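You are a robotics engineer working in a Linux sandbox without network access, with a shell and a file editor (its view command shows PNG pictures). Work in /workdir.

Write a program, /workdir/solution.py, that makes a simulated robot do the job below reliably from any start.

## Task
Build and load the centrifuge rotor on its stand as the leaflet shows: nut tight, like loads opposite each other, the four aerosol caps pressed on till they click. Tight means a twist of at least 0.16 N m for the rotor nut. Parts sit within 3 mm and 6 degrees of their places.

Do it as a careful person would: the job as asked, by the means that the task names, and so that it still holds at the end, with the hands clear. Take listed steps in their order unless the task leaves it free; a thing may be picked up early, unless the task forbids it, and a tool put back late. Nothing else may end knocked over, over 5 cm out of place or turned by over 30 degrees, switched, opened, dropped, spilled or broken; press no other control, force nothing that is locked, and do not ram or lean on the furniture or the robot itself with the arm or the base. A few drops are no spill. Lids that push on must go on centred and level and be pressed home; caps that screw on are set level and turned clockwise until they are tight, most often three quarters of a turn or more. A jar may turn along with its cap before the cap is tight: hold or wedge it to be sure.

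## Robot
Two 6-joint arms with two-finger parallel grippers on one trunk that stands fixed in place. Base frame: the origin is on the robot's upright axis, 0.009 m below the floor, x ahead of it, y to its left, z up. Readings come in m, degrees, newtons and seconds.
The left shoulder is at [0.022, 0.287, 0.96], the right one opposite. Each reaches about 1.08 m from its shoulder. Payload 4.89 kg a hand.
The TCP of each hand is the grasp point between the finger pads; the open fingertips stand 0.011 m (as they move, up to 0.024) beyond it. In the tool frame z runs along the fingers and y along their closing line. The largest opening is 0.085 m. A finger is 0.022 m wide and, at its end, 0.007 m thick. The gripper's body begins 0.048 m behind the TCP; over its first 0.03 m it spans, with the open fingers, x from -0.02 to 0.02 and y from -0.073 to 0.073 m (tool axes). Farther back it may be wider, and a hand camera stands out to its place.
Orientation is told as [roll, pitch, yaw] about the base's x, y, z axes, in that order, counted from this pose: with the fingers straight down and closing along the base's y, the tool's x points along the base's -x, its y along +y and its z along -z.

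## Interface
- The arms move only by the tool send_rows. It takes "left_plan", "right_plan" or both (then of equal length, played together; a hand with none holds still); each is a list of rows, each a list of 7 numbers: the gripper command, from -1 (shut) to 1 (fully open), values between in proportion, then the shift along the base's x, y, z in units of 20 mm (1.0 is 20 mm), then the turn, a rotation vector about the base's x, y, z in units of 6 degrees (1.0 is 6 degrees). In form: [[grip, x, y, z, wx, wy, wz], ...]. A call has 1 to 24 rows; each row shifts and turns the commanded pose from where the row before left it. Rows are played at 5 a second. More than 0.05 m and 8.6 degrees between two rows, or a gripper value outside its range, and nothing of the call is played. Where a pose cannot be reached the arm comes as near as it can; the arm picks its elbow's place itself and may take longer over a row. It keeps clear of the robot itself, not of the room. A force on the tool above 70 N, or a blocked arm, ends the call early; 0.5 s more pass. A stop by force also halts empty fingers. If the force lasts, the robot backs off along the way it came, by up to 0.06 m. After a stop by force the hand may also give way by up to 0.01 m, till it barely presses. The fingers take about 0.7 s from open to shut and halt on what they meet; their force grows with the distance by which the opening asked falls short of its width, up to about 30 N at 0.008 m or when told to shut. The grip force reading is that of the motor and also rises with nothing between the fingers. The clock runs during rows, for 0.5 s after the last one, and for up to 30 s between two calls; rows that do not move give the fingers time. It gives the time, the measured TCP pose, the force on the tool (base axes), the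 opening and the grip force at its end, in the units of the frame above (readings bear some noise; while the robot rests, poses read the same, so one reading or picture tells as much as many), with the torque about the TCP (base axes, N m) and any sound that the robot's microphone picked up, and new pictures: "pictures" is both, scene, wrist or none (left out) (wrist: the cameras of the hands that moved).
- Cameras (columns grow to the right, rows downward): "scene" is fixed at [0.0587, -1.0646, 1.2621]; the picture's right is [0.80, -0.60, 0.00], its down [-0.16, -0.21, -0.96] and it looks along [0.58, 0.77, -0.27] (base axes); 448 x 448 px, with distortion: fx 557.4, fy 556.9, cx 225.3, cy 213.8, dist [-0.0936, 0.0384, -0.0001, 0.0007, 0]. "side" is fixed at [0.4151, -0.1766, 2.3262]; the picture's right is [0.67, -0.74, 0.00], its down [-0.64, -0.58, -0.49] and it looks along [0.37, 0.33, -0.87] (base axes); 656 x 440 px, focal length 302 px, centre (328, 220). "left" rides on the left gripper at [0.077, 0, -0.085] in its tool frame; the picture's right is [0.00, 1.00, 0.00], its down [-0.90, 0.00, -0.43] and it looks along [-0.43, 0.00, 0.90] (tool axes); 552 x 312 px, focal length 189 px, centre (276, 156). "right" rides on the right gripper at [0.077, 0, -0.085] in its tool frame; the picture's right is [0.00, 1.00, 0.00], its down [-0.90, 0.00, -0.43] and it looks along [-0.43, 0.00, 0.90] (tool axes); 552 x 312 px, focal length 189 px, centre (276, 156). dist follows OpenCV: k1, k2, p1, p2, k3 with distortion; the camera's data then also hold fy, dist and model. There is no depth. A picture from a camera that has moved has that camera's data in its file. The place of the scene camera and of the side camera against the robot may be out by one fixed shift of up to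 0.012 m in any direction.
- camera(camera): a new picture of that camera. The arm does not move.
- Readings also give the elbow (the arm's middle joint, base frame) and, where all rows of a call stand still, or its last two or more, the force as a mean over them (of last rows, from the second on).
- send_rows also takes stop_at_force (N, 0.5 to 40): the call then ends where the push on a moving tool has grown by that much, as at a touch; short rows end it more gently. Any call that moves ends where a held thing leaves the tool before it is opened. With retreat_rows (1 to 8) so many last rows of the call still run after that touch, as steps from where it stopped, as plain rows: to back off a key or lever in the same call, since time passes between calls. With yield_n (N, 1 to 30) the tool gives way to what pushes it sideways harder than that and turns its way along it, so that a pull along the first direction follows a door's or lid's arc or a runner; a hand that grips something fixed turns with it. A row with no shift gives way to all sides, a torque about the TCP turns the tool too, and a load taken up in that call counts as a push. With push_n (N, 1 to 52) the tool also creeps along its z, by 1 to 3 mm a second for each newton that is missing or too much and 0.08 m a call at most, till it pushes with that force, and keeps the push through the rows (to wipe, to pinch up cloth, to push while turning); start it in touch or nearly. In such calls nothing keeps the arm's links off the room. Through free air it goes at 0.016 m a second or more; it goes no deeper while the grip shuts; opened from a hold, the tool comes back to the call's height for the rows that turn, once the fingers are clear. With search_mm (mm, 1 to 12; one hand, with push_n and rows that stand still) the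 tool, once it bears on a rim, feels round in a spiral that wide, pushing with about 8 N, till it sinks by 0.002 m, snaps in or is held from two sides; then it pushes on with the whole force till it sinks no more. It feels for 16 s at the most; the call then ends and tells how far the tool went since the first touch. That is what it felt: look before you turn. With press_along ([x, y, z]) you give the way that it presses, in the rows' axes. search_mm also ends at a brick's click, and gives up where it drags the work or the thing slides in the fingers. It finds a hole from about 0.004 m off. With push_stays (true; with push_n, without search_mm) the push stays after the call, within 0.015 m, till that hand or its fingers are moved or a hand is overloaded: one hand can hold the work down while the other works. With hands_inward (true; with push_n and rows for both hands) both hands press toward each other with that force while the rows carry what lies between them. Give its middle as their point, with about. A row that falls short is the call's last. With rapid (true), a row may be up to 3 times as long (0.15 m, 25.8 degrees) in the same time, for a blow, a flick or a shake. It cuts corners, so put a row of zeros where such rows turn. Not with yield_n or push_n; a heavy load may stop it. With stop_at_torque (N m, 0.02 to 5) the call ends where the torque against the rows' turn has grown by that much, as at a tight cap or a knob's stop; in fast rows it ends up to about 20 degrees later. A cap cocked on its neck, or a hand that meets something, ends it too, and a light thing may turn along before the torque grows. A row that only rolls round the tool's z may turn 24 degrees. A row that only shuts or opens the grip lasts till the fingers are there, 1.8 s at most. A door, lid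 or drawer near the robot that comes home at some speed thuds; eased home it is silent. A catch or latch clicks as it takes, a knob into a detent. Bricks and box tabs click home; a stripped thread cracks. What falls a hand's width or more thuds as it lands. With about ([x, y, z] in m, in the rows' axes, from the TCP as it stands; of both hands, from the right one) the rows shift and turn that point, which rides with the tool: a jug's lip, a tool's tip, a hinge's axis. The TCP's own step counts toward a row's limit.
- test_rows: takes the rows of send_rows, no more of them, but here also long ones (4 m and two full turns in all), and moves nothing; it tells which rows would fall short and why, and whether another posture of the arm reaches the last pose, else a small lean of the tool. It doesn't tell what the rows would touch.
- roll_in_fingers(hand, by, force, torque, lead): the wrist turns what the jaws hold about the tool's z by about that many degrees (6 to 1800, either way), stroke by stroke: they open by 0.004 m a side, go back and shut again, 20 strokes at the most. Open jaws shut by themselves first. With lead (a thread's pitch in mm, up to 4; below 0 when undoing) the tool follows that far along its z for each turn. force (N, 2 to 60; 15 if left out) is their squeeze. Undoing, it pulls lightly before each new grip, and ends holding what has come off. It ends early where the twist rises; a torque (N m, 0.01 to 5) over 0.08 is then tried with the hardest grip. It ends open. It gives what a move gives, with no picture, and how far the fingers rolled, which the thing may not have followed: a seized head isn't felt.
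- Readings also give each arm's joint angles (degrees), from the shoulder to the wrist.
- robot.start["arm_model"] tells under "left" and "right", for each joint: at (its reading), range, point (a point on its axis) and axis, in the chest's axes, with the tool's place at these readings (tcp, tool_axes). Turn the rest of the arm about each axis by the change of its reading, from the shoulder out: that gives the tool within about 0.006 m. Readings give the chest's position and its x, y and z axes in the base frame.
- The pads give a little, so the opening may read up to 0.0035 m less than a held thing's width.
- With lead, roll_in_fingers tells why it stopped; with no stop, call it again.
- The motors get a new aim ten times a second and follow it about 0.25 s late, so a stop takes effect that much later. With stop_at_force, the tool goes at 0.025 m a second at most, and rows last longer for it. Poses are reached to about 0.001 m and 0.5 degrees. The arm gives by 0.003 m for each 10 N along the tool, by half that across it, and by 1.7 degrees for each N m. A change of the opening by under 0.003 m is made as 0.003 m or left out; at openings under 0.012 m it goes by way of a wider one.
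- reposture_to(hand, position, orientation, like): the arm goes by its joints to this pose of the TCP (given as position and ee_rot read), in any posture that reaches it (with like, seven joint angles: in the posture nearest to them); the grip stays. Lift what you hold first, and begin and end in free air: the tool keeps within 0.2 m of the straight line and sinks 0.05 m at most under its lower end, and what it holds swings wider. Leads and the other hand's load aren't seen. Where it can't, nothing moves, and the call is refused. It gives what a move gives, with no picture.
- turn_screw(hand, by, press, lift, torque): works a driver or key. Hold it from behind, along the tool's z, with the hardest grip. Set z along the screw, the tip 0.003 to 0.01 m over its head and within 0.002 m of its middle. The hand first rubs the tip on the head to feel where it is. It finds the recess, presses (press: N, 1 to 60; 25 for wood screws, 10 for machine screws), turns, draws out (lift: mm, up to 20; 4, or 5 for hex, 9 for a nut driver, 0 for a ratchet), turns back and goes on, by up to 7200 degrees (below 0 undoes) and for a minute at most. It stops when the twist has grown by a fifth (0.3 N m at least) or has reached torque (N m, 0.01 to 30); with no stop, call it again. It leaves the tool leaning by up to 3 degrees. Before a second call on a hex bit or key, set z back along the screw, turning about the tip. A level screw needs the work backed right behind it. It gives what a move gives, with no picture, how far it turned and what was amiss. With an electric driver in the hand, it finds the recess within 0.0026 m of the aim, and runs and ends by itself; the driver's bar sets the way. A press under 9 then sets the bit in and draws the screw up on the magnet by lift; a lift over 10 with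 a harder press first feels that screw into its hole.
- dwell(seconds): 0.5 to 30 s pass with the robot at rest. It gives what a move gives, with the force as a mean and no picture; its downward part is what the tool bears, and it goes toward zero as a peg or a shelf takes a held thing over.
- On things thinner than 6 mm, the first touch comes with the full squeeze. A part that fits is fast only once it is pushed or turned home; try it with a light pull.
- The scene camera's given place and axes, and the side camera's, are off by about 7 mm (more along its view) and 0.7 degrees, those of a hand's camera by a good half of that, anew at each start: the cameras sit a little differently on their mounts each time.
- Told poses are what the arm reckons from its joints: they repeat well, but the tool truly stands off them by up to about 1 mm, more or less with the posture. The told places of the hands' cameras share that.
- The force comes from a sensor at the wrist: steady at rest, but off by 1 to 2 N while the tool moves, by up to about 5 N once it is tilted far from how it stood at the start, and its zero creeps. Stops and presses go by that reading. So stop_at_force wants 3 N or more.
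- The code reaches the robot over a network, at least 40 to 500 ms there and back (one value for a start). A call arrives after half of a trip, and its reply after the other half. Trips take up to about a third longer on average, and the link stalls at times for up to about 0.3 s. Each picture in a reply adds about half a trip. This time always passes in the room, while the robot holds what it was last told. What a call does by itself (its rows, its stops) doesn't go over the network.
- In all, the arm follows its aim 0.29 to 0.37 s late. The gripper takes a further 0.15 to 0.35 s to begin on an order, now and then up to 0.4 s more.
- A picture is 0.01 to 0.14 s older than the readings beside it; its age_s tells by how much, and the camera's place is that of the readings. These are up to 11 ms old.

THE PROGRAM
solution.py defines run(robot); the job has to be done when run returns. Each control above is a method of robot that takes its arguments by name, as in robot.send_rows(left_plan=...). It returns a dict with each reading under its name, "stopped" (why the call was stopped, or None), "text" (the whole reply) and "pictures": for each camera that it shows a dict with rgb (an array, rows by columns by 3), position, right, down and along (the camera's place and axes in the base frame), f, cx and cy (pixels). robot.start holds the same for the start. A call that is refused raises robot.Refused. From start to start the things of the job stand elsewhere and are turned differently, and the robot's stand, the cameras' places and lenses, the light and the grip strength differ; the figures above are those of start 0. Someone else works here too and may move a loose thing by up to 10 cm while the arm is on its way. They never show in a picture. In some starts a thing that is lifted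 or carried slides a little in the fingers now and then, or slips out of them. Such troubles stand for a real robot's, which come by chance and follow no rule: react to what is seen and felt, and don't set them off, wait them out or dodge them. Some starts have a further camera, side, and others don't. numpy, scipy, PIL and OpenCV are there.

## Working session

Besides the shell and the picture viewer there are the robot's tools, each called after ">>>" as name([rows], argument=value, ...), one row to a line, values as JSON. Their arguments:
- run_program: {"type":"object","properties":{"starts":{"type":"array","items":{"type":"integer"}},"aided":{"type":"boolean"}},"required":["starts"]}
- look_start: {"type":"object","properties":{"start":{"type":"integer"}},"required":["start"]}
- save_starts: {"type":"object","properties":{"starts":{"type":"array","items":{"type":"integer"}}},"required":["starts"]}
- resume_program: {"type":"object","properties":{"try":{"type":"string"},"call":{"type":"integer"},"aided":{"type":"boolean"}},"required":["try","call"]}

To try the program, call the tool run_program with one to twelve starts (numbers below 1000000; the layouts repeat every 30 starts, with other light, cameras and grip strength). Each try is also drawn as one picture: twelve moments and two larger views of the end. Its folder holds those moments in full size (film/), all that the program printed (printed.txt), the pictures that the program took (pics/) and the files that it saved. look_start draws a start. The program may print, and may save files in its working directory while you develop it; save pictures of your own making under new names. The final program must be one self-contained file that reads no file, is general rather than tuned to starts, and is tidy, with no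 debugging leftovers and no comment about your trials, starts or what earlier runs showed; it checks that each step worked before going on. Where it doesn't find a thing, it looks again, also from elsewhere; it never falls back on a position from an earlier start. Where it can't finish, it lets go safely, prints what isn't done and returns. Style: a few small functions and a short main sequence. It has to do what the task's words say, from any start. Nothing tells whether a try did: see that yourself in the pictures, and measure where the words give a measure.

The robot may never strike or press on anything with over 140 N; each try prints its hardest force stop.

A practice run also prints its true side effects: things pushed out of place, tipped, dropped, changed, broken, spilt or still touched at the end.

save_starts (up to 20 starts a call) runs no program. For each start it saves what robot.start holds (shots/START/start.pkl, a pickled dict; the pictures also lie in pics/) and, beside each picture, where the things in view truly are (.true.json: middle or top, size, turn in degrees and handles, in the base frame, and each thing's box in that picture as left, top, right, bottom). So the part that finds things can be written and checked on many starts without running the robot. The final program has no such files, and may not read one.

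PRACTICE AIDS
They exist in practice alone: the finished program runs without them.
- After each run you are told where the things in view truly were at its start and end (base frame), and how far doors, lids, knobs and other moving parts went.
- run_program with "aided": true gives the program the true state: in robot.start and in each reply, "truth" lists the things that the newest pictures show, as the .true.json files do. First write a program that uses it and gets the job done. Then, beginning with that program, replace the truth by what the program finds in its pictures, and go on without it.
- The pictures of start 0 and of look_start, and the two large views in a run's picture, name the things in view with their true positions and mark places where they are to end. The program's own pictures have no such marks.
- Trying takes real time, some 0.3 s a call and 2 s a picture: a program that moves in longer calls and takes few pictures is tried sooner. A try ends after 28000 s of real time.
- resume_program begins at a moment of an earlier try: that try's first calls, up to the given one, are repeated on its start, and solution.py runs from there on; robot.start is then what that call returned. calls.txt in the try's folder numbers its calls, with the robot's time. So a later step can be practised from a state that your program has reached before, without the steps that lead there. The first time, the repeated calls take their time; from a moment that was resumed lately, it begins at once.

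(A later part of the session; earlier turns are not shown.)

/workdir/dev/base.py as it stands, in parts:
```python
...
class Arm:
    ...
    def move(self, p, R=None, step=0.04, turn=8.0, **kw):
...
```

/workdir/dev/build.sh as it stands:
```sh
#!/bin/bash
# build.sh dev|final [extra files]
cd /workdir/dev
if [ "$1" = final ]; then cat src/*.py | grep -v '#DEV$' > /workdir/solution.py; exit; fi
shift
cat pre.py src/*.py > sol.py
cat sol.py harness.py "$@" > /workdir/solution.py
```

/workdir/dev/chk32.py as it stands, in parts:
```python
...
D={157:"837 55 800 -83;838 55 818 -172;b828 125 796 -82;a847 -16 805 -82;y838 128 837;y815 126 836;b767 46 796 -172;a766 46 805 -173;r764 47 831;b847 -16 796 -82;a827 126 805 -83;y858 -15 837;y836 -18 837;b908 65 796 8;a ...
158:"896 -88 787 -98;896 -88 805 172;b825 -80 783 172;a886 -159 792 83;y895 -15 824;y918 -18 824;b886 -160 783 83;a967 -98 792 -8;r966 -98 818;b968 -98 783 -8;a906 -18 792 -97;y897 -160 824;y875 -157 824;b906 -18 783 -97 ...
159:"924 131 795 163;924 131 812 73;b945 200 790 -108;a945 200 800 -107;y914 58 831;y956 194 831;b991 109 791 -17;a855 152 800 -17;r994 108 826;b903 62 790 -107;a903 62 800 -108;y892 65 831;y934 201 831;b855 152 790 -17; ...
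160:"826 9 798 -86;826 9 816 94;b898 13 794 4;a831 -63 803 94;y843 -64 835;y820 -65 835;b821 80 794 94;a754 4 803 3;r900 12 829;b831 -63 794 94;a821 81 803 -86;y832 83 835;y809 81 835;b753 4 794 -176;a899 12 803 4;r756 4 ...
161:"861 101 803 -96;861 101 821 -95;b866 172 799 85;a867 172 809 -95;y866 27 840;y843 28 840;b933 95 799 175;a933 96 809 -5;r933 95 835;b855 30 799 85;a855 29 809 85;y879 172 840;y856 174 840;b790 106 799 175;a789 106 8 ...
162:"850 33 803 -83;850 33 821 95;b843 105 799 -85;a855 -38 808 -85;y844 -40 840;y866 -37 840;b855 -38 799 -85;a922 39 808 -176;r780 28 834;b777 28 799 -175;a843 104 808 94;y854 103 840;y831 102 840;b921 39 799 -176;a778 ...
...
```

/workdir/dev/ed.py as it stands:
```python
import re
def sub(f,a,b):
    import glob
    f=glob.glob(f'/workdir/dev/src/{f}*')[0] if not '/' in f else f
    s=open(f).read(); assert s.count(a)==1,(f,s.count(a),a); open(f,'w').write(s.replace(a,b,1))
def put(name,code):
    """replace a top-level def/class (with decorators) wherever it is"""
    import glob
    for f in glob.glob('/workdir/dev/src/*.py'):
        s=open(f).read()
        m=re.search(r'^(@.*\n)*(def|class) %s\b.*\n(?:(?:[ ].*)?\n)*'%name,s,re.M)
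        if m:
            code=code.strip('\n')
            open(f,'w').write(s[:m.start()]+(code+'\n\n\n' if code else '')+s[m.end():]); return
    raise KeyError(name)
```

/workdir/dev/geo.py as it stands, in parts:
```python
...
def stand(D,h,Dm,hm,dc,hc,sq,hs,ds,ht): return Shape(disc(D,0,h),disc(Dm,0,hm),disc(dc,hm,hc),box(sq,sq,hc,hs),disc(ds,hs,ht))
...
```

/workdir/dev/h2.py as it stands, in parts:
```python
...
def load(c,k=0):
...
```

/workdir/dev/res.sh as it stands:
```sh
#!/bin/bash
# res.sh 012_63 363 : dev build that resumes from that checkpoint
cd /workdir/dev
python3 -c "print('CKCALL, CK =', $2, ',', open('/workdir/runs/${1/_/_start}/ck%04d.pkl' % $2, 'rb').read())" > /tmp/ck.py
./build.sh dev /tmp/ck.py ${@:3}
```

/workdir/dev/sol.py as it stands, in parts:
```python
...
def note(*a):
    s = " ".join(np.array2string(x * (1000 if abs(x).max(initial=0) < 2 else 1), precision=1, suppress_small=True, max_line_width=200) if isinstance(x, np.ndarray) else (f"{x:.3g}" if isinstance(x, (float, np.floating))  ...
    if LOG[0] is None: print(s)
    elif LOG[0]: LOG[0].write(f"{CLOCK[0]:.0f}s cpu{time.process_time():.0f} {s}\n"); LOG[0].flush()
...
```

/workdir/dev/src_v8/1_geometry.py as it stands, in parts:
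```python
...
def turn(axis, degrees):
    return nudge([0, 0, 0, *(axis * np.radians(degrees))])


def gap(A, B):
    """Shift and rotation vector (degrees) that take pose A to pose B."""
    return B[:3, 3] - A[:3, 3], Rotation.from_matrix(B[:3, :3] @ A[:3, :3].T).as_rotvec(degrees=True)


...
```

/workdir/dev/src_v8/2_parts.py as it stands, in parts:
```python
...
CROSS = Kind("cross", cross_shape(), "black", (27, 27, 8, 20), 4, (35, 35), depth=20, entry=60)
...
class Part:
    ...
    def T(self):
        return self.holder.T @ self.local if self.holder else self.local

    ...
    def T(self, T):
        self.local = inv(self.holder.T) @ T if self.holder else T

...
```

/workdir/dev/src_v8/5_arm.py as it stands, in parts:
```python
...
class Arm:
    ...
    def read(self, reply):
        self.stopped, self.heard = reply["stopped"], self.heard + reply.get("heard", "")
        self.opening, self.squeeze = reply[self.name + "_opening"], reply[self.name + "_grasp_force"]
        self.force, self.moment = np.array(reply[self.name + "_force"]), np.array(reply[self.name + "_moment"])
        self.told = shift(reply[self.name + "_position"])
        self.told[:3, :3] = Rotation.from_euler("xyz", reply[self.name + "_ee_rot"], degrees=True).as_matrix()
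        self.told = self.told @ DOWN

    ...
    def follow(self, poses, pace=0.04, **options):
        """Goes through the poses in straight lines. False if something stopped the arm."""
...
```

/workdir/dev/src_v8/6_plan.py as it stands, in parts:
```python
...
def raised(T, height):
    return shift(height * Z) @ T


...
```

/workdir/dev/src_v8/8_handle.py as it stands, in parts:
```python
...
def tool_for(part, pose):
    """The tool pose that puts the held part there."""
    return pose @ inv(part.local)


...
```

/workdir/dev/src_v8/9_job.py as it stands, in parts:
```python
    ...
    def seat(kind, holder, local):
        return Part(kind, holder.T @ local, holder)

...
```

View /workdir/runs/032_start162/film.png

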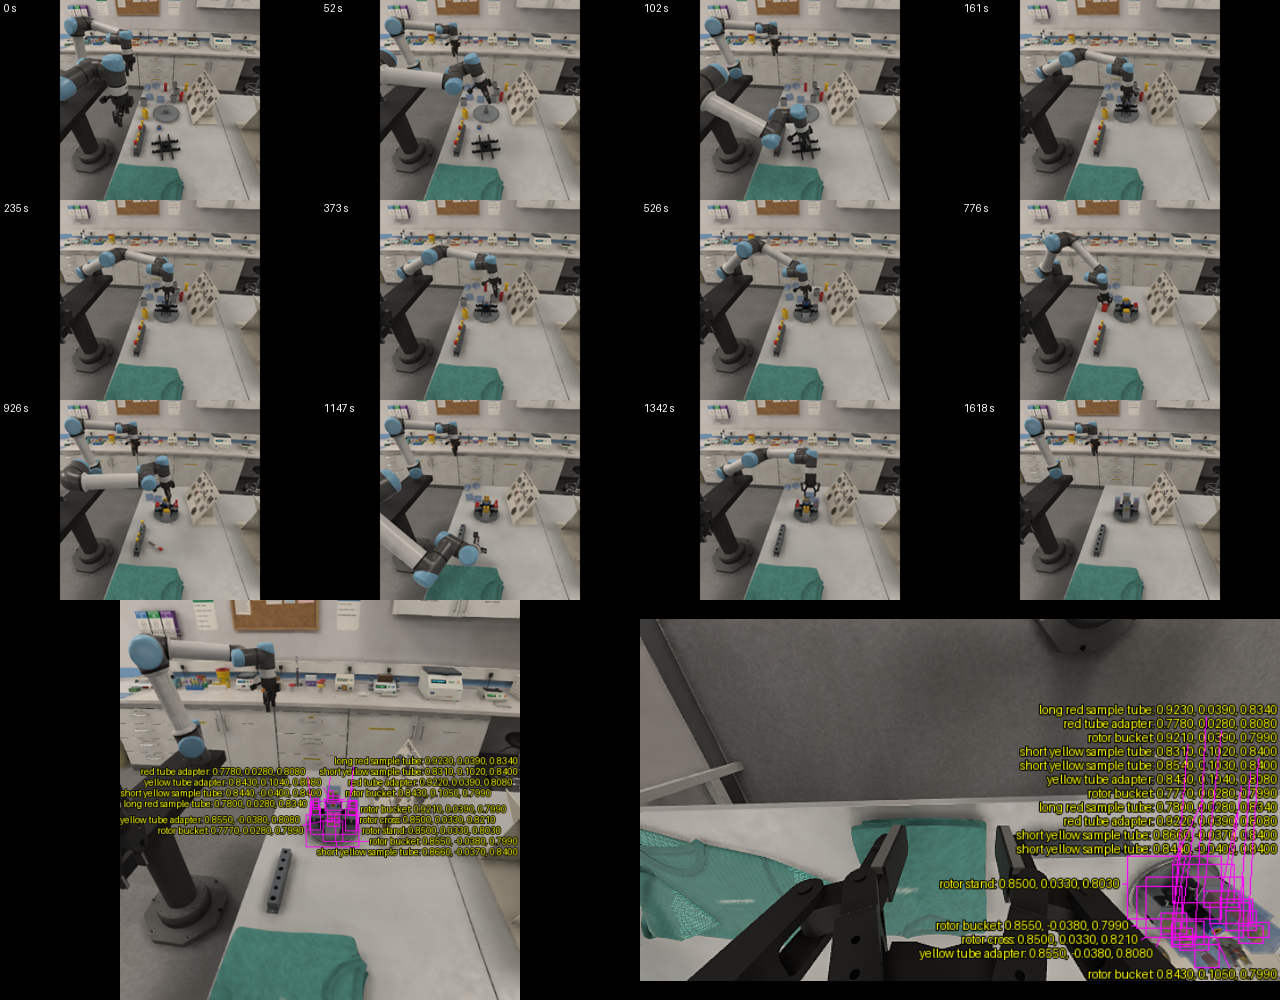

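```bash
cd /workdir/dev; cat >> chk32.py <<'EOF'
print("relative to the stand")
for s,t in D.items():
    e=t.split(';'); st,cr=[np.array(x.split(),float) for x in e[:2]]
    it=[(x[0],np.array(x[1:].split(),float)) for x in e[2:]]
    c=complex(*st[:2]); yaw=np.radians(st[3]); w={}
    for k,v in it:
        z=min(((complex(*v[:2])-c)*np.exp(-1j*(yaw+q*np.pi/2))-(72+1j*o) for q in range(4) for o in ((-11.5,11.5) if k=='y' else (0,))),key=abs)
        if abs(z)>abs(w.get(k,0)): w[k]=z
    print(s,{k:f"{abs(x):.1f} ({x.real:+.1f} {x.imag:+.1f})" for k,x in w.items()},(cr[3]-st[3]+45)%90-45)
EOF
python3 chk32.py | tail -13; ls /workdir/start0/pics /workdir/shots | head -30; python3 - <<'EOF'
import json,glob
f=sorted(glob.glob('/workdir/shots/*/pics/*scene*.true.json'))[0]
d=json.load(open(f)); print(f); print(json.dumps(d)[:1500])
EOF
```

```text
relative to the stand
157 {'b': '1.5 (-1.4 +0.4)', 'a': '1.3 (-0.3 +1.3)', 'y': '2.0 (+1.2 +1.7)', 'r': '1.7 (+1.4 -1.0)'} 1.0
158 {'b': '2.0 (-0.6 +2.0)', 'a': '2.1 (+0.4 +2.1)', 'y': '1.0 (-0.8 -0.5)', 'r': '2.1 (+0.4 +2.1)'} 0.0
159 {'b': '2.1 (-1.5 -1.4)', 'a': '1.3 (-0.5 -1.2)', 'y': '2.5 (-2.4 -0.7)', 'r': '2.3 (+1.7 -1.5)'} 0.0
160 {'b': '1.2 (+1.2 -0.1)', 'a': '2.3 (+1.0 -2.1)', 'y': '2.0 (+2.0 +0.4)', 'r': '3.0 (+2.0 -2.2)'} 0.0
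161 {'b': '2.6 (-0.9 +2.4)', 'a': '2.6 (+0.1 +2.6)', 'y': '2.8 (+2.5 +1.2)', 'r': '2.1 (+1.2 +1.7)'} 1.0
162 {'b': '4.1 (+1.1 -3.9)', 'a': '3.8 (+0.1 -3.8)', 'y': '4.2 (-0.6 -4.2)', 'r': '4.0 (-1.9 -3.6)'} -2.0
163 {'b': '3.4 (+0.4 +3.4)', 'a': '3.8 (+1.4 +3.5)', 'y': '3.9 (-1.9 +3.4)', 'r': '4.4 (+2.3 +3.7)'} 1.0
164 {'b': '1.5 (-0.8 +1.3)', 'a': '1.2 (+0.2 +1.2)', 'y': '1.7 (+1.5 +0.6)', 'r': '2.1 (-1.9 -0.7)'} 0.0
165 {'b': '2.3 (+0.4 -2.3)', 'a': '2.8 (-0.9 -2.7)', 'y': '2.6 (-1.2 -2.4)', 'r': '2.9 (-1.8 -2.2)'} -1.0
166 {'b': '3.7 (+1.1 +3.5)', 'a': '3.7 (+1.1 +3.5)', 'y': '3.5 (-2.4 +2.5)', 'r': '3.3 (+0.1 +3.3)'} 1.0
167 {'b': '1.8 (-0.7 -1.7)', 'a': '0.9 (+0.4 -0.8)', 'y': '1.5 (+0.8 -1.3)', 'r': '1.8 (-0.7 -1.7)'} 0.0
168 {'b': '2.9 (-0.3 -2.9)', 'a': '2.9 (-0.3 -2.9)', 'y': '3.4 (+1.7 -2.9)', 'r': '2.5 (+1.0 -2.3)'} -2.0
/workdir/shots:
0
1
10
11
12
13
14
15
16
17
18
19
2
20
21
22
23
24
25
26
27
28
29
3
4
5
6
7
8
/workdir/shots/0/pics/000_scene.true.json
{"time_s": 0.0, "things": [{"name": "rotor stand", "centre": [0.849, -0.04, 0.804], "size": [0.216, 0.216, 0.11], "yaw": -86.0, "tilt": 0, "foot_top_z": [0.749, 0.859], "box": [183, 229, 269, 287]}, {"name": "rotor cross", "centre": [0.89, -0.305, 0.772], "size": [0.176, 0.176, 0.046], "yaw": -100.0, "tilt": 0, "foot_top_z": [0.749, 0.795], "box": [272, 276, 356, 320]}, {"name": "rotor bucket", "centre": [0.933, 0.159, 0.786], "size": [0.042, 0.07, 0.074], "yaw": -90.0, "tilt": 0, "foot_top_z": [0.749, 0.823], "box": [194, 218, 218, 248]}, {"name": "yellow tube adapter", "centre": [0.996, -0.015, 0.791], "size": [0.029, 0.045, 0.083], "yaw": 29.0, "tilt": 0, "foot_top_z": [0.749, 0.832], "box": [254, 225, 274, 259]}, {"name": "short yellow sample tube", "centre": [0.727, -0.243, 0.795], "size": [0.017, 0.017, 0.084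], "yaw": -86.0, "tilt": 0, "foot_top_z": [0.753, 0.837], "box": [235, 271, 243, 297]}, {"name": "short yellow sample tube", "centre": [0.73, -0.281, 0.795], "size": [0.017, 0.017, 0.084], "yaw": -86.0, "tilt": 0, "foot_top_z": [0.753, 0.837], "box": [247, 276, 256, 302]}, {"name": "rotor bucket", "centre": [0.849, 0.154, 0.786], "size": [0.042, 0.07, 0.074], "yaw": -155.0, "tilt": 0, "foot_top_z": [0.749, 0.823], "box": [171, 223, 195, 255]}, {"name": "red tube adapter", "centre": [0.66, 0.097, 0.791], "size": [0.029, 0.045, 0.083], "yaw": 141.0, "tilt": 0, "foot_top_z": [0.749, 0.832], "box": [123, 238, 140, 276]}, {"name": "long red sample tube", "centre": [0.732
```

View /workdir/start0/pics/000_scene.png

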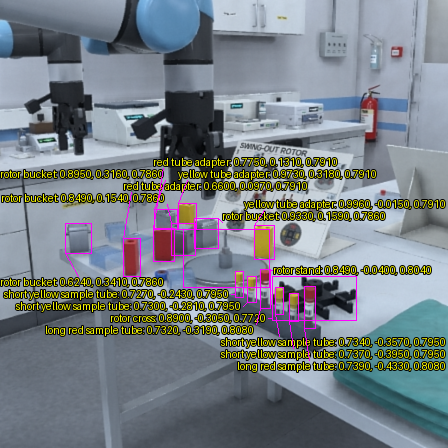

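```bash
cd /workdir/dev; python3 - <<'EOF'
import glob,json,re
for r in sorted(glob.glob('/workdir/runs/02[78]_*')):
    s=int(r.split('start')[1]); L=open(r+'/log.txt').read().split('\n')
    t=[x for x in json.load(open(f'/workdir/shots/{s%30}/pics/000_scene.true.json'))['things'] if x['name']=='rotor stand'][0]['yaw']
    d=[l for l in L if '] drive' in l][-1].split()[-1]
    i=[k for k,l in enumerate(L) if 'checkpoint' in l and l.endswith('cross')]; j=[k for k,l in enumerate(L) if 'checkpoint' in l and l.endswith('nut')][0]
    ev=[l.split(' ',2)[2][:44] for l in L[i[0]:j] if re.search('lowered|twisted|eased',l)]
    print(s, 'ck',L[i[0]].split()[-2], 'err %.1f'%((float(d)-t+45)%90-45), ev)
EOF
grep -A32 "checkpoint.*cross" /workdir/runs/028_start134/log.txt | cut -c1-210 | head -40
```

```text
121 ck 43 err 0.1 ['lowered [-0.1  0.8 -0. ] [-0.2, -0.1, 0.2]']
122 ck 37 err 0.7 ['lowered [ 0.1 -0.2  0.4] [-0.2, 0.4, -0.2]']
123 ck 61 err 1.3 ['lowered [0.5 0.2 0.2] [0.1, -0.0, 0.1]']
124 ck 34 err 0.1 ['lowered [ 0.5 -0.1  0.1] [-0.1, -0.0, 0.2]']
125 ck 41 err 0.0 ['lowered [ 0.4 -0.1  0.2] [-0.1, -0.3, 0.1]']
126 ck 41 err 0.3 ['lowered [ 0.3 -0.1  5. ] [-0.2, 0.1, 0.2]', 'eased [ 0.2 -0.1  1.5] [-0.0, -0.2, 0.2]']
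127 ck 43 err 1.1 ['lowered [0.7 0.5 0.4] [0.1, -0.2, 0.1]']
128 ck 34 err 0.3 ['lowered [ 0.8  0.8 -0.1] [0.2, -0.0, -0.2]']
129 ck 39 err 0.3 ['lowered [-0.2  0.3 -0. ] [-0.1, 0.2, -0.0]']
130 ck 37 err 0.4 ['lowered [ 0.5  0.2 -0.4] [-0.1, -0.0, 0.1]']
131 ck 37 err 0.8 ['lowered [ 0.3  0.2 -0.2] [-0.1, 0.2, 0.2]']
132 ck 39 err 0.0 ['lowered [0.2 0.1 0.1] [0.0, -0.1, 0.2]']
133 ck 34 err 0.2 ['lowered [0.6 0.2 0.1] [-0.1, -0.1, 0.0]']
134 ck 37 err -0.2 ['lowered [ 0.1  0.1 -0.2] [-0.1, 0.1, -0.2]']
135 ck 39 err -0.3 ['lowered [0.1 0.2 0. ] [0.2, 0.1, -0.1]']
136 ck 34 err 0.3 ['lowered [ 0.3  0.3 -0.1] [0.1, 0.1, -0.1]']
137 ck 39 err -0.4 ['lowered [ 0.4 -0.1 -0.1] [0.0, 0.0, 0.2]']
138 ck 37 err -1.3 ['lowered [ 0.4  0.  -0. ] [-0.1, -0.1, -0.4]']
139 ck 58 err 1.3 ['lowered [ 0.3 -0.   0.2] [-0.1, -0.1, -0.2]']
140 ck 34 err 0.7 ['lowered [ 0.7 -0.1 -0.1] [-0.1, -0.0, -0.0]']
141 ck 39 err 0.3 ['lowered [ 0.3 -0.  -0.5] [0.0, 0.2, 0.1]']
142 ck 37 err -0.5 ['lowered [0.3 0.2 6.9] [0.2, 0.2, -0.2]', 'eased [0.  0.3 1.1] [0.3, -0.0, -0.2]']
143 ck 35 err -0.5 ['lowered [ 0.4 -0.2 -0. ] [0.2, 0.0, -0.1]']
144 ck 40 err 0.0 ['lowered [ 0.1  0.8 24.6] [0.0, -0.1, 0.0]', 'eased [-0.   0.4 -0.1] [0.0, -0.1, 0.0]']
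71s cpu10 == checkpoint call 37 cross
71s cpu10 plan cross 3.56 right (35, 10, 0) [ 940.1 -284.3    0. ] [906.4 -40.9  50. ] True
78s cpu10   #38 l24  [ 508.   516.  1081.9] [-0.4, -1.8, -1.9] F [0.7, 0.2, 0.4] M [-0.01, 0.1, 0.0] o 0.0853 0 
79s cpu10   #39 l1  [ 480.6  520.5 1078.9] [-0.1, -0.3, 0.1] F [0.6, 0.3, 0.1] M [-0.03, 0.1, 0.01] o 0.0853 0 
84s cpu10   #40 r19  [ 957.3 -279.2  852.7] [-0.1, -9.8, 13.6] F [-0.2, -0.4, 0.6] M [0.05, -0.03, 0.03] o 0.0463 0 
84s cpu10 [2] pick cross [ 0.2 -0.4  0. ] [  0.    0.  -63.1] 0.741
85s cpu10   #42 r1  [ 938.2 -285.   834.5] [0.0, -9.9, 13.6] F [0.8, -0.3, 1.1] M [0.04, 0.13, 0.02] o 0.0463 0.1 
88s cpu10   #43 r1 {'stop_at_force': 4} [ 937.9 -284.8  799.3] [0.0, -9.8, 13.6] F [-0.2, -0.1, 0.2] M [0.02, -0.04, 0.02] o 0.0463 0.1 
88s cpu10 [3] close [0.  0.1 0. ] [  0.    0.  -25.6] 0.769
90s cpu10   #45 r1  [ 938.2 -284.8  799.4] [0.0, -9.8, 13.6] F [-0.4, -0.8, 1.2] M [0.33, 0.07, 0.13] o 0.0349 36.6 
94s cpu11   #46 r16  [873.9   3.6 928.3] [0.1, -5.7, 17.6] F [-0.4, -1.5, -5.7] M [0.21, -0.09, 0.02] o 0.0349 36.5 
95s cpu11   #48 r2  [904.6 -41.  929.7] [0.1, -9.9, 17.6] F [0.7, 0.2, -4.2] M [-0.03, 0.12, -0.01] o 0.0349 37.2 
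95s cpu12 hold 0.567 [-0.3 -0.5 -0.2] [0.1, 0.1, -0.0] 0.502 [-0.3 -0.6 -0.6] [0.1, 0.1, -0.0] 
95s cpu12 [4] held
95s cpu12 [5] target stand [ 0.2 -0.3  0. ] [0.0, 0.0, -0.0] 0.698
95s cpu12 room 10.4 0.0863
102s cpu12   #50 r16 {'stop_at_force': 4} [904.4 -41.  848.9] [0.0, -9.8, 17.6] F [-0.4, -0.9, -2.6] M [0.06, -0.06, 0.04] o 0.0349 37 
102s cpu12 lowered [ 0.1  0.1 -0.2] [-0.1, 0.1, -0.2]
104s cpu12   #51 r1  [904.3 -41.3 848.2] [0.0, -9.9, 17.6] F [-0.5, -0.3, 0.3] M [0.04, -0.07, 0.0] o 0.0463 0 
106s cpu12   #52 r3  [913.5 -38.3 894.8] [0.0, -9.8, 17.6] F [-0.2, -0.2, -0.1] M [0.03, -0.06, -0.03] o 0.0463 0.1 
106s cpu12 [6] target stand [0.2 0.1 0. ] [0.0, 0.0, -0.2] 0.701
106s cpu12 [7] seated cross 0.723
106s cpu12 == checkpoint call 53 nut
106s cpu13 plan nut 3.71 right (33, 10, 0) [ 677.8 -212.6    0. ] [906.8 -41.  103.5] True
110s cpu13   #54 r15  [ 695.2 -212.4  830.7] [0.0, -10.0, 0.9] F [0.0, -0.3, -0.5] M [0.05, -0.05, 0.03] o 0.0435 0.1 
110s cpu13 [8] pick nut [ 0.7 -0.4  0. ] [0. 0. 0.] 0.828
112s cpu13   #56 r1  [ 676.6 -213.   811.9] [0.0, -10.1, 0.9] F [0.9, 0.1, 0.5] M [-0.01, 0.13, 0.0] o 0.0435 0.1 
114s cpu13   #57 r1 {'stop_at_force': 4} [ 676.3 -212.9  776.9] [0.0, -10.0, 0.9] F [0.5, 0.2, -0.6] M [-0.03, 0.06, 0.01] o 0.0435 0.2 
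114s cpu13 [9] close [1.  0.2 0. ] [0. 0. 0.] 0.845
116s cpu13   #59 r1  [ 676.3 -212.9  777.1] [0.0, -10.0, 0.9] F [0.4, -0.2, -0.2] M [0.03, 0.03, 0.01] o 0.0332 37.2 
121s cpu13   #60 r17  [877.1   5.2 906.8] [0.0, -5.7, 17.8] F [1.0, -0.4, -0.8] M [0.07, 0.11, 0.0] o 0.0332 36.7 
123s cpu13   #62 r2  [904.7 -42.2 906.3] [0.0, -9.8, 17.7] F [0.4, 0.3, 0.2] M [-0.06, 0.08, -0.01] o 0.0332 37.4 
123s cpu14 hold 0.824 [-0.2 -0.4  0. ] [-0.0, 1.0, -0.0] 0.742 [-0.4 -0.4  0.3] [-0.0, 0.9, -0.0] 
```

```bash
cd /workdir/dev; python3 - <<'EOF'
import glob,json,re,numpy as np
for r in sorted(glob.glob('/workdir/runs/02[78]_*')):
    s=int(r.split('start')[1]); L=open(r+'/log.txt').read().split('\n')
    y=0;out=[]
    for l in L:
        m=re.search(r'\] target (\w+) .*\[\S+, \S+, (\S+)\]',l)
        if m: y+=float(m[2]); out.append(f'{m[1][0]}{y:+.1f}')
    print(s,' '.join(out))
EOF
grep "swing" /workdir/runs/028_start134/log.txt | tail -12 | cut -c1-150
```

```text
121 s+0.0 s+0.2 s+0.2 s+0.2 c+0.1 c+0.3 c+0.1 c+0.2 c-0.1 c-3.6 c-3.6 c-3.7 c-3.8 c-3.7
122 s+0.0 s-0.1 s-0.2 s-0.2 c-0.2 c-0.3 c-0.3 c-0.5 c-0.4 c-0.3 c-0.3 c-0.5
123 s+0.0 s+0.1 s+0.1 s+0.2 c+0.1 c-0.2 c-0.1 c-0.7 c-0.6 c-0.5 c-0.6 c-0.1
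124 s+0.0 s+0.2 s+0.2 s+0.2 c+0.2 c+0.1 c+0.2 c+0.0 c-0.2 c+0.0 c+0.3 c+2.8 c+2.7 c+2.8
125 s+0.0 s+0.1 s+0.1 s+0.1 c+0.1 c+0.1 c+0.1 c+0.1 c+0.0 c+0.1
126 s+0.0 s+0.1 s+0.1 s+0.2 c+0.2 c+0.3 c+0.3 c+0.1 c+0.1 c+0.3 c+0.2 c-0.9
127 s+0.0 s+0.0 s-0.1 s-0.1 c-0.1 c-0.2 c-0.2 c+0.0 c-0.1 c-0.1 c-0.1 c-0.1
128 s+0.0 s-0.2 s-0.2 s-0.2 c-0.2 c-0.2 c-0.2 c-0.2 c-0.1 c-0.1 c-0.1 c-0.4
129 s+0.0 s+0.0 s+0.0 s+0.1 c+0.0 c+0.0 c-0.1 c-0.2 c+0.0 c+0.1 c-0.4 c-0.3
130 s+0.0 s+0.1 s+0.1 s+0.1 c+0.1 c+0.1 c+0.0 c-0.3 c+0.2 c+0.4 c+0.4 c+0.6
131 s+0.0 s-0.3 s-0.4 s-0.4 c-0.4 c-0.3 c-0.4 c-0.8 c-0.8 c-0.6 c-0.7 c-0.6
132 s+0.0 s+0.1 s+0.1 s+0.1 c+0.0 c+0.0 c+0.1 c+0.2 c+0.2 c+0.1 c+0.1 c+0.1
133 s+0.0 s+0.1 s+0.1 s+0.1 c+0.1 c+0.1 c+0.1 c+0.1 c+0.0 c-0.3 c-0.3 c-0.5
134 s+0.0 s-0.2 s-0.2 s-0.2 c-0.4 c-0.3 c-0.2 c-0.2 c-0.2 c-0.1 c-0.3 c-0.2
135 s+0.0 s+0.0 s+0.0 s+0.0 c+0.0 c+0.0 c+0.0 c+0.2 c+0.1 c-0.1 c+0.0 c-0.2
136 s+0.0 s-0.1 s-0.1 s-0.2 c-0.3 c-0.3 c-0.2 c-0.1 c-0.2 c-0.3 c-0.1 c-1.6 c-1.6 c-1.7
137 s+0.0 s+0.2 s+0.2 s+0.2 c+0.2 c+0.1 c+0.2 c+0.0 c+0.1 c+0.0 c+0.3 c+0.3
138 s+0.0 s+0.1 s+0.1 s+0.1 c+0.1 c+0.1 c+0.0 c+0.2 c+0.2 c+0.2 c+0.2 c+0.4
139 s+0.0 s-0.2 s-0.2 s-0.2 c-0.2 c-0.2 c-0.1 c-0.6 c-0.7 c-0.6 c-0.6 c+0.2
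140 s+0.0 s+0.0 s-0.1 s+0.0 c-0.1 c+0.0 c-0.2 c-0.2 c+0.0 c-0.1 c-0.4 c-0.4
141 s+0.0 s+0.0 s+0.0 s+0.1 c+0.2 c+0.2 c+0.2 c+0.3 c+0.3 c+0.7 c+0.5 c+0.3
142 s+0.0 s-0.2 s-0.2 s-0.2 c-0.3 c-0.1 c-0.1 c+0.1 c+0.1 c-0.0 c+0.1 c+0.1
143 s+0.0 s-0.2 s-0.2 s-0.2 c-0.2 c-0.3 c-0.2 c-0.2 c-0.2 c-0.2 c-0.1 c-0.2
144 s+0.0 s+0.0 s+0.0 s+0.1 c+0.1 c+0.0 c+0.2 c+0.3 c+0.2 c+0.2 c+0.3 c+0.3
972s cpu47 [125] swing [ 0.7  1.9 -0. ] [-0.0, -0.6, 0.3] now -2.51 0.671
972s cpu47 [126] swing [0.1 0.9 0. ] [-0.0, 1.6, -0.3] now 2.91 0.668
972s cpu47 [127] swing [-0.2 -0.9 -0.1] [0.0, -0.1, -0.5] now 2.19 0.68
972s cpu47 [128] swing [-0.1 -0.1 -0.2] [-0.0, -0.9, 0.3] now 2.51 0.563
1040s cpu48 [129] swing [-0.1 -0.  -0.1] [-0.0, -2.3, 0.1] now -1.05 0.654
1040s cpu48 [130] swing [ 0.2  0.1 -0. ] [-0.0, -1.4, -0.2] now -2.58 0.692
1040s cpu48 [131] swing [-0.  -0.2 -0. ] [0.0, 3.3, -0.2] now 2.07 0.688
1040s cpu49 [132] swing [-0.   0.1 -0.1] [0.0, 4.0, 0.0] now 2.8 0.533
1086s cpu49 [133] swing [-0.1 -0.2 -0.1] [-0.0, -0.8, 0.1] now -1.87 0.667
1086s cpu49 [134] swing [-0.4 -0.5  0. ] [-0.0, 1.4, -0.0] now 2.61 0.659
1086s cpu49 [135] swing [-0.1 -0.2 -0. ] [0.0, -0.0, -0.3] now 2.04 0.695
1086s cpu49 [136] swing [-0.6 -0.4 -0.1] [0.0, -0.2, -0.1] now -1.39 0.614
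```

```bash
cd /workdir/dev; for r in 027_start121 027_start124 028_start136; do echo == $r; awk '/checkpoint.* bucket/{p=1} /checkpoint.* adapter/{exit} p' /workdir/runs/$r/log.txt | grep -B7 -A8 "eased" | grep -v -E "held|room" | cut -c1-230; done
```

```text
== 027_start121
468s cpu18 hold 0.881 [ 0.3 -0.3 -0. ] [0.0, -0.3, -0.2] 0.789 [-0.  -0.6  0.7] [0.1, 0.1, 0.1] 
468s cpu18 [30] target cross [ 0.2 -0.5  0. ] [0.0, 0.0, -0.3] 0.753
472s cpu18   #186 l15 {'stop_at_force': 4} [885.4 -97.  900.5] [-0.2, -29.8, 1.1] F [0.5, 0.7, 0.5] M [-0.12, 0.04, -0.05] o 0.0418 36.8 STOP row 8 (left hand): touch
472s cpu18 lowered [ 0.3  0.5 55.2] [-0.2, -0.2, 0.0]
490s cpu18   #187 l3 {'push_n': 5.1, 'press_along': [0, 0, -1], 'search_mm': 4} [882.8 -91.  896.5] [0.4, -29.3, 1.1] F [-0.5, -1.8, 4.0] M [-0.08, -0.08, 0.03] o 0.0418 36.4  the left tool went since the first touch: [-0.0024, 0.
490s cpu18 eased [-3.1  7.3 51.2] [0.3, 0.3, 0.3]
492s cpu18   #188 l5  [ 847.7 -124.6  918.8] [0.3, -17.4, 0.8] F [-0.6, 0.0, -1.2] M [-0.04, -0.1, -0.01] o 0.0418 36.7 
494s cpu18   #190 l2  [884.9 -97.6 920. ] [0.0, -29.5, 1.0] F [-1.4, -0.1, -1.7] M [0.0, -0.24, 0.01] o 0.0418 36.2 
494s cpu19 hold 0.405 [ 0.1 -0.  -0.1] [0.0, 1.7, -0.1] 0.712 [-1.3  0.4  0.7] [-0.1, 10.7, 0.0] SLID
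494s cpu19 [32] target cross [ 0.3 -0.3  0. ] [0.0, 0.0, -3.5] 0.711
494s cpu19 !! TROUBLE the bucket has slid too far in the fingers
494s cpu19 == checkpoint call 191 recover
== 027_start124
475s cpu26 hold 0.706 [ 0.5 -0.1  0.1] [-0.1, 0.2, -0.0] 0.636 [ 0.1 -0.2  1. ] [0.1, 0.4, -0.1] 
475s cpu26 [41] target cross [-0.5 -0.1  0. ] [0.0, 0.0, 0.3] 0.708
478s cpu26   #214 l15 {'stop_at_force': 4} [839.5 -63.9 895.8] [-0.3, -50.1, -90.9] F [1.1, -0.3, 0.4] M [-0.01, 0.04, -0.06] o 0.042 38.1 STOP row 6 (left hand): touch
478s cpu26 lowered [-0.4  0.  56. ] [-0.0, 0.2, -0.0]
496s cpu26   #215 l3 {'push_n': 4.1, 'press_along': [0, 0, -1], 'search_mm': 4} [842.1 -67.4 891.9] [0.2, -50.2, -92.3] F [1.8, 1.1, 2.8] M [0.04, -0.01, -0.03] o 0.042 38.4  the left tool went since the first touch: [0.0025, -0.0
496s cpu26 eased [ 2.5 -3.6 52.1] [-0.1, -0.1, -1.0]
498s cpu26   #216 l6  [783.6 -64.2 922.8] [-0.1, -31.0, -90.9] F [-0.1, -1.3, -1.1] M [0.16, -0.01, 0.03] o 0.042 38.2 
499s cpu26   #218 l3  [839.3 -64.4 916.3] [0.1, -49.9, -91.2] F [0.6, -0.2, -1.8] M [-0.05, 0.04, -0.05] o 0.042 38.1 
499s cpu27 hold 0.329 [-0.1 -0.2 -0. ] [0.1, 0.2, -0.1] 0.6 [ 1.3 -0.2  0.7] [-0.0, -11.0, 0.3] SLID
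499s cpu27 [43] target cross [-0.4  0.7  0. ] [0.0, 0.0, 2.5] 0.657
499s cpu27 !! TROUBLE the bucket has slid too far in the fingers
499s cpu27 == checkpoint call 219 recover
== 028_start136
380s cpu21 hold 0.413 [0.3 0.4 0.1] [0.1, -0.3, -0.1] 0.716 [2.8 0.5 6.2] [0.3, 1.0, -0.1] SLID
380s cpu21 [36] target cross [0.1 0.4 0. ] [0.0, 0.0, 0.2] 0.554
384s cpu21   #169 l15 {'stop_at_force': 4} [735.4  22.8 905.1] [0.1, -41.0, -103.1] F [-0.4, -0.9, -0.2] M [-0.1, -0.07, 0.03] o 0.042 33.7 STOP row 8 (left hand): touch
384s cpu21 lowered [ 0.5 -0.7 53.9] [-0.1, -0.1, -0.0]
400s cpu21   #170 l3 {'push_n': 3.9, 'press_along': [0, 0, -1], 'search_mm': 4} [736.5  19.2 900.8] [0.2, -41.0, -103.2] F [-0.9, 0.3, -1.0] M [-0.18, -0.14, 0.05] o 0.042 34.2  the left tool went since the first touch: [0.001, -0
400s cpu21 eased [ 1.8 -4.3 49.6] [-0.1, -0.1, -0.1]
402s cpu21   #171 l6  [681.8  35.8 936.4] [0.0, -24.4, -102.8] F [-1.2, -0.1, -1.7] M [-0.02, -0.14, 0.07] o 0.042 34.4 
404s cpu21   #173 l5  [734.8  23.5 926.5] [0.1, -41.0, -103.1] F [-1.0, 0.8, -1.5] M [-0.11, -0.13, 0.07] o 0.042 34.2 
404s cpu22 hold 0.249 [ 0.  -0.4 -0. ] [0.1, 0.9, -0.1] 0.646 [-2.   0.2  2.5] [0.2, 13.1, -0.2] SLID
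404s cpu22 [38] target cross [-0.  -0.4  0. ] [0.0, 0.0, -1.5] 0.565
404s cpu22 !! TROUBLE the bucket has slid too far in the fingers
404s cpu22 == checkpoint call 174 recover
```

```bash
cd /workdir/dev; python3 - <<'EOF'
import glob,re,collections,os
st=collections.defaultdict(list); n=collections.Counter()
for r in sorted(glob.glob('/workdir/runs/0[12]*_*')):
    if not os.path.exists(r+'/log.txt') or int(os.path.basename(r)[:3])<16: continue
    L=open(r+'/log.txt').read().split('\n'); k=None; pend=None
    for l in L:
        m=re.search(r' plan (.*?) [\d.inf]+ (left|right) \((\d+), (-?\d+)',l)
        if m: k=m[1]; g=m[3]+'/'+m[4]; n[k]+=l.endswith('True')
        m=re.search(r' lowered \[\s*(\S+)\s+(\S+)\s+([-\d.]+)',l)
        if m: h=float(m[3])
        m=re.search(r' eased \[\s*(\S+)\s+(\S+)\s+([-\d.]+)',l)
        if m: st[k].append(f"{os.path.basename(r).replace('start','')}:{l.split()[0]} g{g} {h:.0f}>{float(m[3]):.0f}")
for k,v in st.items(): print(k,n[k],len(v),'; '.join(v[-22:]),'\n')
EOF
```

```text
cross 98 24 016_47:140s g35/10 4>1; 016_48:123s g35/20 9>2; 016_51:123s g35/20 14>2; 016_53:108s g35/0 4>0; 016_55:124s g35/10 25>-0; 016_57:103s g35/10 8>0; 016_66:106s g35/30 6>0; 018_60:102s g35/10 13>0; 018_62:111s g35/10 4>-0; 018_68:95s g35/10 13>8; 019_67:801s g35/30 24>-0; 021_77:113s g35/10 13>0; 021_81:109s g35/30 15>1; 023_86:112s g35/10 22>-0; 023_96:127s g35/30 13>5; 024_103:100s g35/10 25>-0; 024_105:103s g35/20 12>10; 024_107:126s g35/10 4>-0; 026_119:125s g35/10 8>-0; 027_126:121s g35/30 5>2; 028_142:112s g35/20 7>1; 028_144:110s g35/10 25>-0 

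nut 93 9 016_47:222s g33/10 4>-0; 016_50:134s g33/10 5>0; 016_54:144s g33/0 4>-0; 021_80:161s g33/10 3>-0; 023_91:147s g33/10 4>0; 023_94:107s g33/10 3>0; 027_123:173s g33/0 4>0; 027_126:192s g33/30 5>-0; 027_129:233s g33/40 6>1 

cap 348 187 028_135:838s g58/30 5>-0; 028_135:966s g58/40 5>-0; 028_135:1062s g58/40 5>-0; 028_136:810s g58/-50 13>7; 028_136:837s g58/-50 11>7; 028_136:864s g58/-50 12>7; 028_136:1002s g58/50 3>-1; 028_138:883s g42/10 6>0; 028_138:927s g58/30 6>0; 028_138:985s g58/-50 6>1; 028_140:761s g58/40 5>0; 028_140:824s g58/-50 5>-1; 028_140:886s g58/50 5>-0; 028_140:941s g58/50 5>-0; 028_141:911s g42/20 5>0; 028_142:797s g58/-50 9>2; 028_142:845s g58/-50 6>-0; 028_143:768s g58/-50 7>0; 028_143:862s g58/-50 6>-0; 028_144:740s g58/-50 7>0; 028_144:783s g58/60 7>1; 028_144:873s g58/-50 9>2 

red tube 163 9 016_48:774s g19/0 54>-0; 016_53:705s g19/10 70>0; 023_95:598s g19/10 54>1; 024_93:691s g19/20 70>68; 027_121:778s g19/30 69>-1; 028_137:594s g19/20 70>68; 028_137:620s g19/20 70>68; 028_137:644s g19/20 69>29; 028_139:667s g19/20 70>0 

bucket 359 27 018_64:500s g42/50 55>47; 018_64:524s g42/50 55>50; 018_69:450s g58/30 55>-2; 018_70:379s g42/10 55>-3; 018_74:468s g42/40 57>0; 021_76:348s g58/10 54>-3; 023_92:506s g42/10 10>10; 024_102:403s g42/10 55>-3; 024_106:428s g42/40 55>49; 024_107:382s g58/10 55>-2; 024_107:439s g42/10 55>-2; 024_109:460s g42/10 54>-2; 024_98:612s g42/30 54>4; 024_98:632s g42/30 55>9; 027_121:490s g42/30 55>51; 027_124:496s g42/50 56>52; 027_126:625s g58/40 4>-1; 027_127:413s g42/10 55>-3; 027_130:526s g58/40 55>-2; 028_133:373s g42/20 56>-2; 028_136:400s g42/40 54>50; 028_139:436s g42/10 55>-2 

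yellow tube 330 42 023_95:758s g16/40 52>50; 023_95:782s g16/40 52>51; 023_95:808s g16/40 52>50; 024_101:692s g16/20 50>-0; 024_109:691s g16/10 49>-0; 024_98:828s g16/20 49>-3; 024_98:969s g16/40 25>-3; 026_119:668s g16/20 49>-2; 026_119:700s g16/10 52>-0; 027_121:931s g16/10 49>-1; 027_122:691s g16/10 52>0; 027_123:639s g16/10 52>-0; 027_126:930s g16/20 49>-0; 027_128:652s g16/10 52>0; 028_134:743s g16/10 52>-0; 028_135:723s g16/10 52>0; 028_138:740s g16/0 51>-2; 028_140:649s g16/10 48>-1; 028_140:678s g16/10 52>0; 028_141:710s g16/10 52>0; 028_143:623s g16/10 27>-0; 028_143:699s g16/0 52>-0 

yellow adapter 171 9 016_53:567s g29/40 57>-3; 016_55:547s g45/-30 59>0; 016_58:494s g45/30 24>-2; 018_60:518s g45/30 22>-1; 018_74:575s g29/50 60>2; 021_77:580s g29/-40 32>-2; 023_94:579s g29/20 60>-1; 023_94:625s g29/30 64>-3; 024_107:542s g29/-40 47>-2 

red adapter 171 13 016_53:617s g45/10 62>-2; 016_53:662s g45/10 61>-2; 016_57:477s g45/20 56>-2; 016_66:622s g45/40 4>3; 016_66:636s g45/40 58>3; 016_66:653s g45/40 58>4; 016_66:682s g45/40 41>4; 016_66:696s g45/40 6>4; 018_74:658s g45/10 58>1; 021_80:578s g45/20 44>-2; 023_89:561s g45/20 45>-3; 023_97:632s g45/30 42>-1; 027_126:752s g45/-50 56>-3 
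```

```bash
cd /workdir/dev; cat > x_play.py <<'EOF'
_bring = bring
def bring(bench, move, seat):
    _bring(bench, move, seat)
    cross = move.part; arm = cross.holder
    for lift in (0.002, 0):
        start = raised(cross.T, 0.002) if lift else raised(start, -0.002)
        arm.follow([tool_for(cross, start)]); zero = arm.moment[2]; angle = 0
        for way in (1, -1):
            row = []
            while way * (zero - arm.moment[2]) < 0.2 and way * angle < 6:
                angle += 0.5 * way
                arm.follow([tool_for(cross, start @ turn(Z, angle))])
                row.append(f"{gap(start, cross.T)[1][2]:.1f}:{zero - arm.moment[2]:.2f}")
            print(lift, way, *row)
        arm.follow([tool_for(cross, start)])
    print("yaw", np.degrees(np.arctan2(cross.T[1, 0], cross.T[0, 0])) % 90)
    raise SystemExit
EOF
./res.sh 028_138 37 x_play.py
```

```text
(no output)
```

>>> resume_program(try="028_start138", call=37)

```text
start 138: the program ran to its end; ended at 239 s after 84 calls; force stops 0; side effects: sr yoke is still touched; picture: runs/033_start138/film.png
truly, at the start (base frame, m): rotor stand middle [0.832, 0.133, 0.786], turned -159.0 degrees; rotor cross middle [0.872, -0.121, 0.754], turned -89.0 degrees; rotor bucket middle [0.84, 0.373, 0.768], turned -158.0 degrees; yellow tube adapter middle [0.628, 0.231, 0.772], turned -19.0 degrees; short yellow sample tube middle [0.682, -0.053, 0.777], turned -87.0 degrees; short yellow sample tube middle [0.684, -0.091, 0.777], turned -87.0 degrees; rotor bucket middle [0.979, 0.494, 0.768], turned -175.0 degrees; red tube adapter middle [0.92, 0.326, 0.772], turned -73.0 degrees; long red sample tube middle [0.686, -0.129, 0.79], turned -87.0 degrees; rotor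 bucket middle [0.829, 0.472, 0.768], turned -104.0 degrees; yellow tube adapter middle [0.955, 0.409, 0.772], turned 114.0 degrees; short yellow sample tube middle [0.688, -0.167, 0.777], turned -87.0 degrees; short yellow sample tube middle [0.69, -0.205, 0.777], turned -87.0 degrees; rotor bucket middle [0.854, 0.556, 0.768], turned 178.0 degrees; red tube adapter middle [0.601, 0.515, 0.772], turned -73.0 degrees; long red sample tube middle [0.692, -0.242, 0.79], turned -87.0 degrees
truly, at the end (base frame, m): rotor stand middle [0.832, 0.133, 0.786], turned -159.0 degrees; rotor cross middle [0.832, 0.133, 0.804], turned -70.0 degrees; rotor bucket middle [0.84, 0.373, 0.768], turned -158.0 degrees; yellow tube adapter middle [0.628, 0.231, 0.772], turned -19.0 degrees; short yellow sample tube middle [0.682, -0.053, 0.777], turned -87.0 degrees; short yellow sample tube middle [0.684, -0.091, 0.777], turned -87.0 degrees; rotor bucket middle [0.979, 0.494, 0.768], turned -175.0 degrees; red tube adapter middle [0.92, 0.326, 0.772], turned -73.0 degrees; long red sample tube middle [0.686, -0.129, 0.79], turned -87.0 degrees; rotor bucket middle [0.829, 0.472, 0.768], turned -104.0 degrees; yellow tube adapter middle [0.955, 0.409, 0.772], turned 114.0 degrees; short yellow sample tube middle [0.688, -0.167, 0.777], turned -87.0 degrees; short yellow sample tube middle [0.69, -0.205, 0.777], turned -87.0 degrees; rotor bucket middle [0.854, 0.556, 0.768], turned 178.0 degrees; red tube adapter middle [0.601, 0.515, 0.772], turned -73.0 degrees; long red sample tube middle [0.692, -0.242, 0.79], turned -87.0 degrees
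0.002 1 0.5:0.00 1.0:-0.01 1.4:0.01 2.0:0.03 2.4:0.01 3.0:-0.01 3.4:-0.01 3.9:0.13 4.0:0.22
0.002 -1 4.0:0.23 3.5:0.03 3.5:0.01 2.4:0.01 1.9:0.00 1.4:-0.01 0.9:0.00 0.4:0.00 -0.0:-0.02 -0.5:-0.02 -1.1:0.00 -1.0:0.01 -2.0:0.00 -2.3:-0.09 -2.3:-0.24
0 1 0.1:0.01 1.1:0.01 1.5:0.03 2.0:0.03 2.5:0.02 3.0:0.03 3.5:0.06 3.6:0.25
0 -1 3.6:0.03 3.2:-0.02 2.7:0.01 2.2:0.01 1.5:-0.03 0.9:-0.02 0.5:-0.06 0.1:-0.06 -0.2:-0.08 -0.9:-0.12 -1.2:-0.11 -1.6:-0.20 -2.3:-0.18 -2.6:-0.37
yaw 19.394798906320844
              ~~~~~~~~^^^^^^^^^^^^^
  File "solution.py", line 1844, in install
    place(bench, seat)
    ~~~~~^^^^^^^^^^^^^
  File "solution.py", line 1689, in place
    bring(bench, move, seat)
    ~~~~~^^^^^^^^^^^^^^^^^^^
  File "solution.py", line 1995, in bring
    raise SystemExit
SystemExit
```

```bash
cd /workdir/dev; python3 - <<'EOF'
from ed import sub
sub('8_', '''def line_up(bench, part, seat, pose, first):''', '''def centre_on_drive(cross):
    """Feels for both ends of the held cross's play on its drive, and sets it down midway between them."""
    arm, seated, ends = cross.holder, cross.T, []
    for way in (1, -1):
        tools = [tool_for(cross, raised(seated, 0.002) @ turn(Z, way * angle)) for angle in np.arange(0, 7, 0.3)]
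        arm.follow(tools[:1])
        arm.follow(tools[1:], stop_at_torque=0.1)
        ends.append(gap(seated, cross.T)[1][2])
    note("play", *ends)  #DEV
    tool = tool_for(cross, seated @ turn(Z, np.mean(ends) if np.ptp(ends) > 4.5 else 0))
    arm.follow([raised(tool, 0.002), tool])


def line_up(bench, part, seat, pose, first):''')
sub('8_', '''    bring(bench, move, seat)
''', '''    bring(bench, move, seat)
    if seat.kind is CROSS:
        centre_on_drive(move.part)
''')
EOF
cat > x_play.py <<'EOF'
_tighten = tighten
def tighten(bench, nut):
    print("yaw", np.degrees(np.arctan2(bench.stand.T[1, 0], bench.stand.T[0, 0])) % 90)
    raise SystemExit
EOF
./res.sh 028_139 58 x_play.py
```

```text
(no output)
```

>>> resume_program(try="028_start139", call=58)

```text
start 139: the program ran to its end; ended at 162 s after 33 calls; force stops 0; side effects: none; picture: runs/034_start139/film.png
truly, at the start (base frame, m): rotor stand middle [0.893, 0.125, 0.792], turned -1.0 degrees; rotor cross middle [0.882, -0.103, 0.76], turned 95.0 degrees; rotor bucket middle [0.911, 0.298, 0.774], turned -83.0 degrees; yellow tube adapter middle [0.709, 0.544, 0.778], turned 174.0 degrees; short yellow sample tube middle [0.724, -0.039, 0.783], turned -87.0 degrees; short yellow sample tube middle [0.726, -0.077, 0.783], turned -87.0 degrees; rotor bucket middle [0.906, 0.398, 0.774], turned -80.0 degrees; red tube adapter middle [0.681, 0.253, 0.778], turned -133.0 degrees; long red sample tube middle [0.727, -0.115, 0.795], turned -87.0 degrees; rotor bucket middle [0.971, 0.517, 0.774], turned 133.0 degrees; yellow tube adapter middle [1.123, 0.376, 0.778], turned 44.0 degrees; short yellow sample tube middle [0.729, -0.153, 0.783], turned -87.0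 degrees; short yellow sample tube middle [0.731, -0.19, 0.783], turned -87.0 degrees; rotor bucket middle [0.734, 0.392, 0.774], turned -9.0 degrees; red tube adapter middle [0.782, 0.554, 0.778], turned -106.0 degrees; long red sample tube middle [0.732, -0.228, 0.795], turned -87.0 degrees
truly, at the end (base frame, m): rotor stand middle [0.893, 0.125, 0.792], turned -1.0 degrees; rotor cross middle [0.893, 0.125, 0.81], turned 89.0 degrees; rotor bucket middle [0.911, 0.298, 0.774], turned -83.0 degrees; yellow tube adapter middle [0.709, 0.544, 0.778], turned 174.0 degrees; short yellow sample tube middle [0.724, -0.039, 0.783], turned -87.0 degrees; short yellow sample tube middle [0.726, -0.077, 0.783], turned -87.0 degrees; rotor bucket middle [0.906, 0.398, 0.774], turned -80.0 degrees; red tube adapter middle [0.681, 0.253, 0.778], turned -133.0 degrees; long red sample tube middle [0.727, -0.115, 0.795], turned -87.0 degrees; rotor bucket middle [0.971, 0.517, 0.774], turned 133.0 degrees; yellow tube adapter middle [0.708, 0.151, 0.778], turned 58.0 degrees; short yellow sample tube middle [0.729, -0.153, 0.783], turned -87.0 degrees; short yellow sample tube middle [0.731, -0.19, 0.783], turned -87.0 degrees; rotor bucket middle [0.734, 0.392, 0.774], turned -9.0 degrees; red tube adapter middle [0.782, 0.554, 0.778], turned -106.0 degrees; long red sample tube middle [0.732, -0.228, 0.795], turned -87.0 degrees
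yaw 89.18848949984844
, SEATS, seat.kind.name); _install(bench, seat)
                                                            ~~~~~~~~^^^^^^^^^^^^^
  File "solution.py", line 1861, in install
    tighten(bench, seat)
    ~~~~~~~^^^^^^^^^^^^^
  File "solution.py", line 1997, in tighten
    raise SystemExit
SystemExit
```

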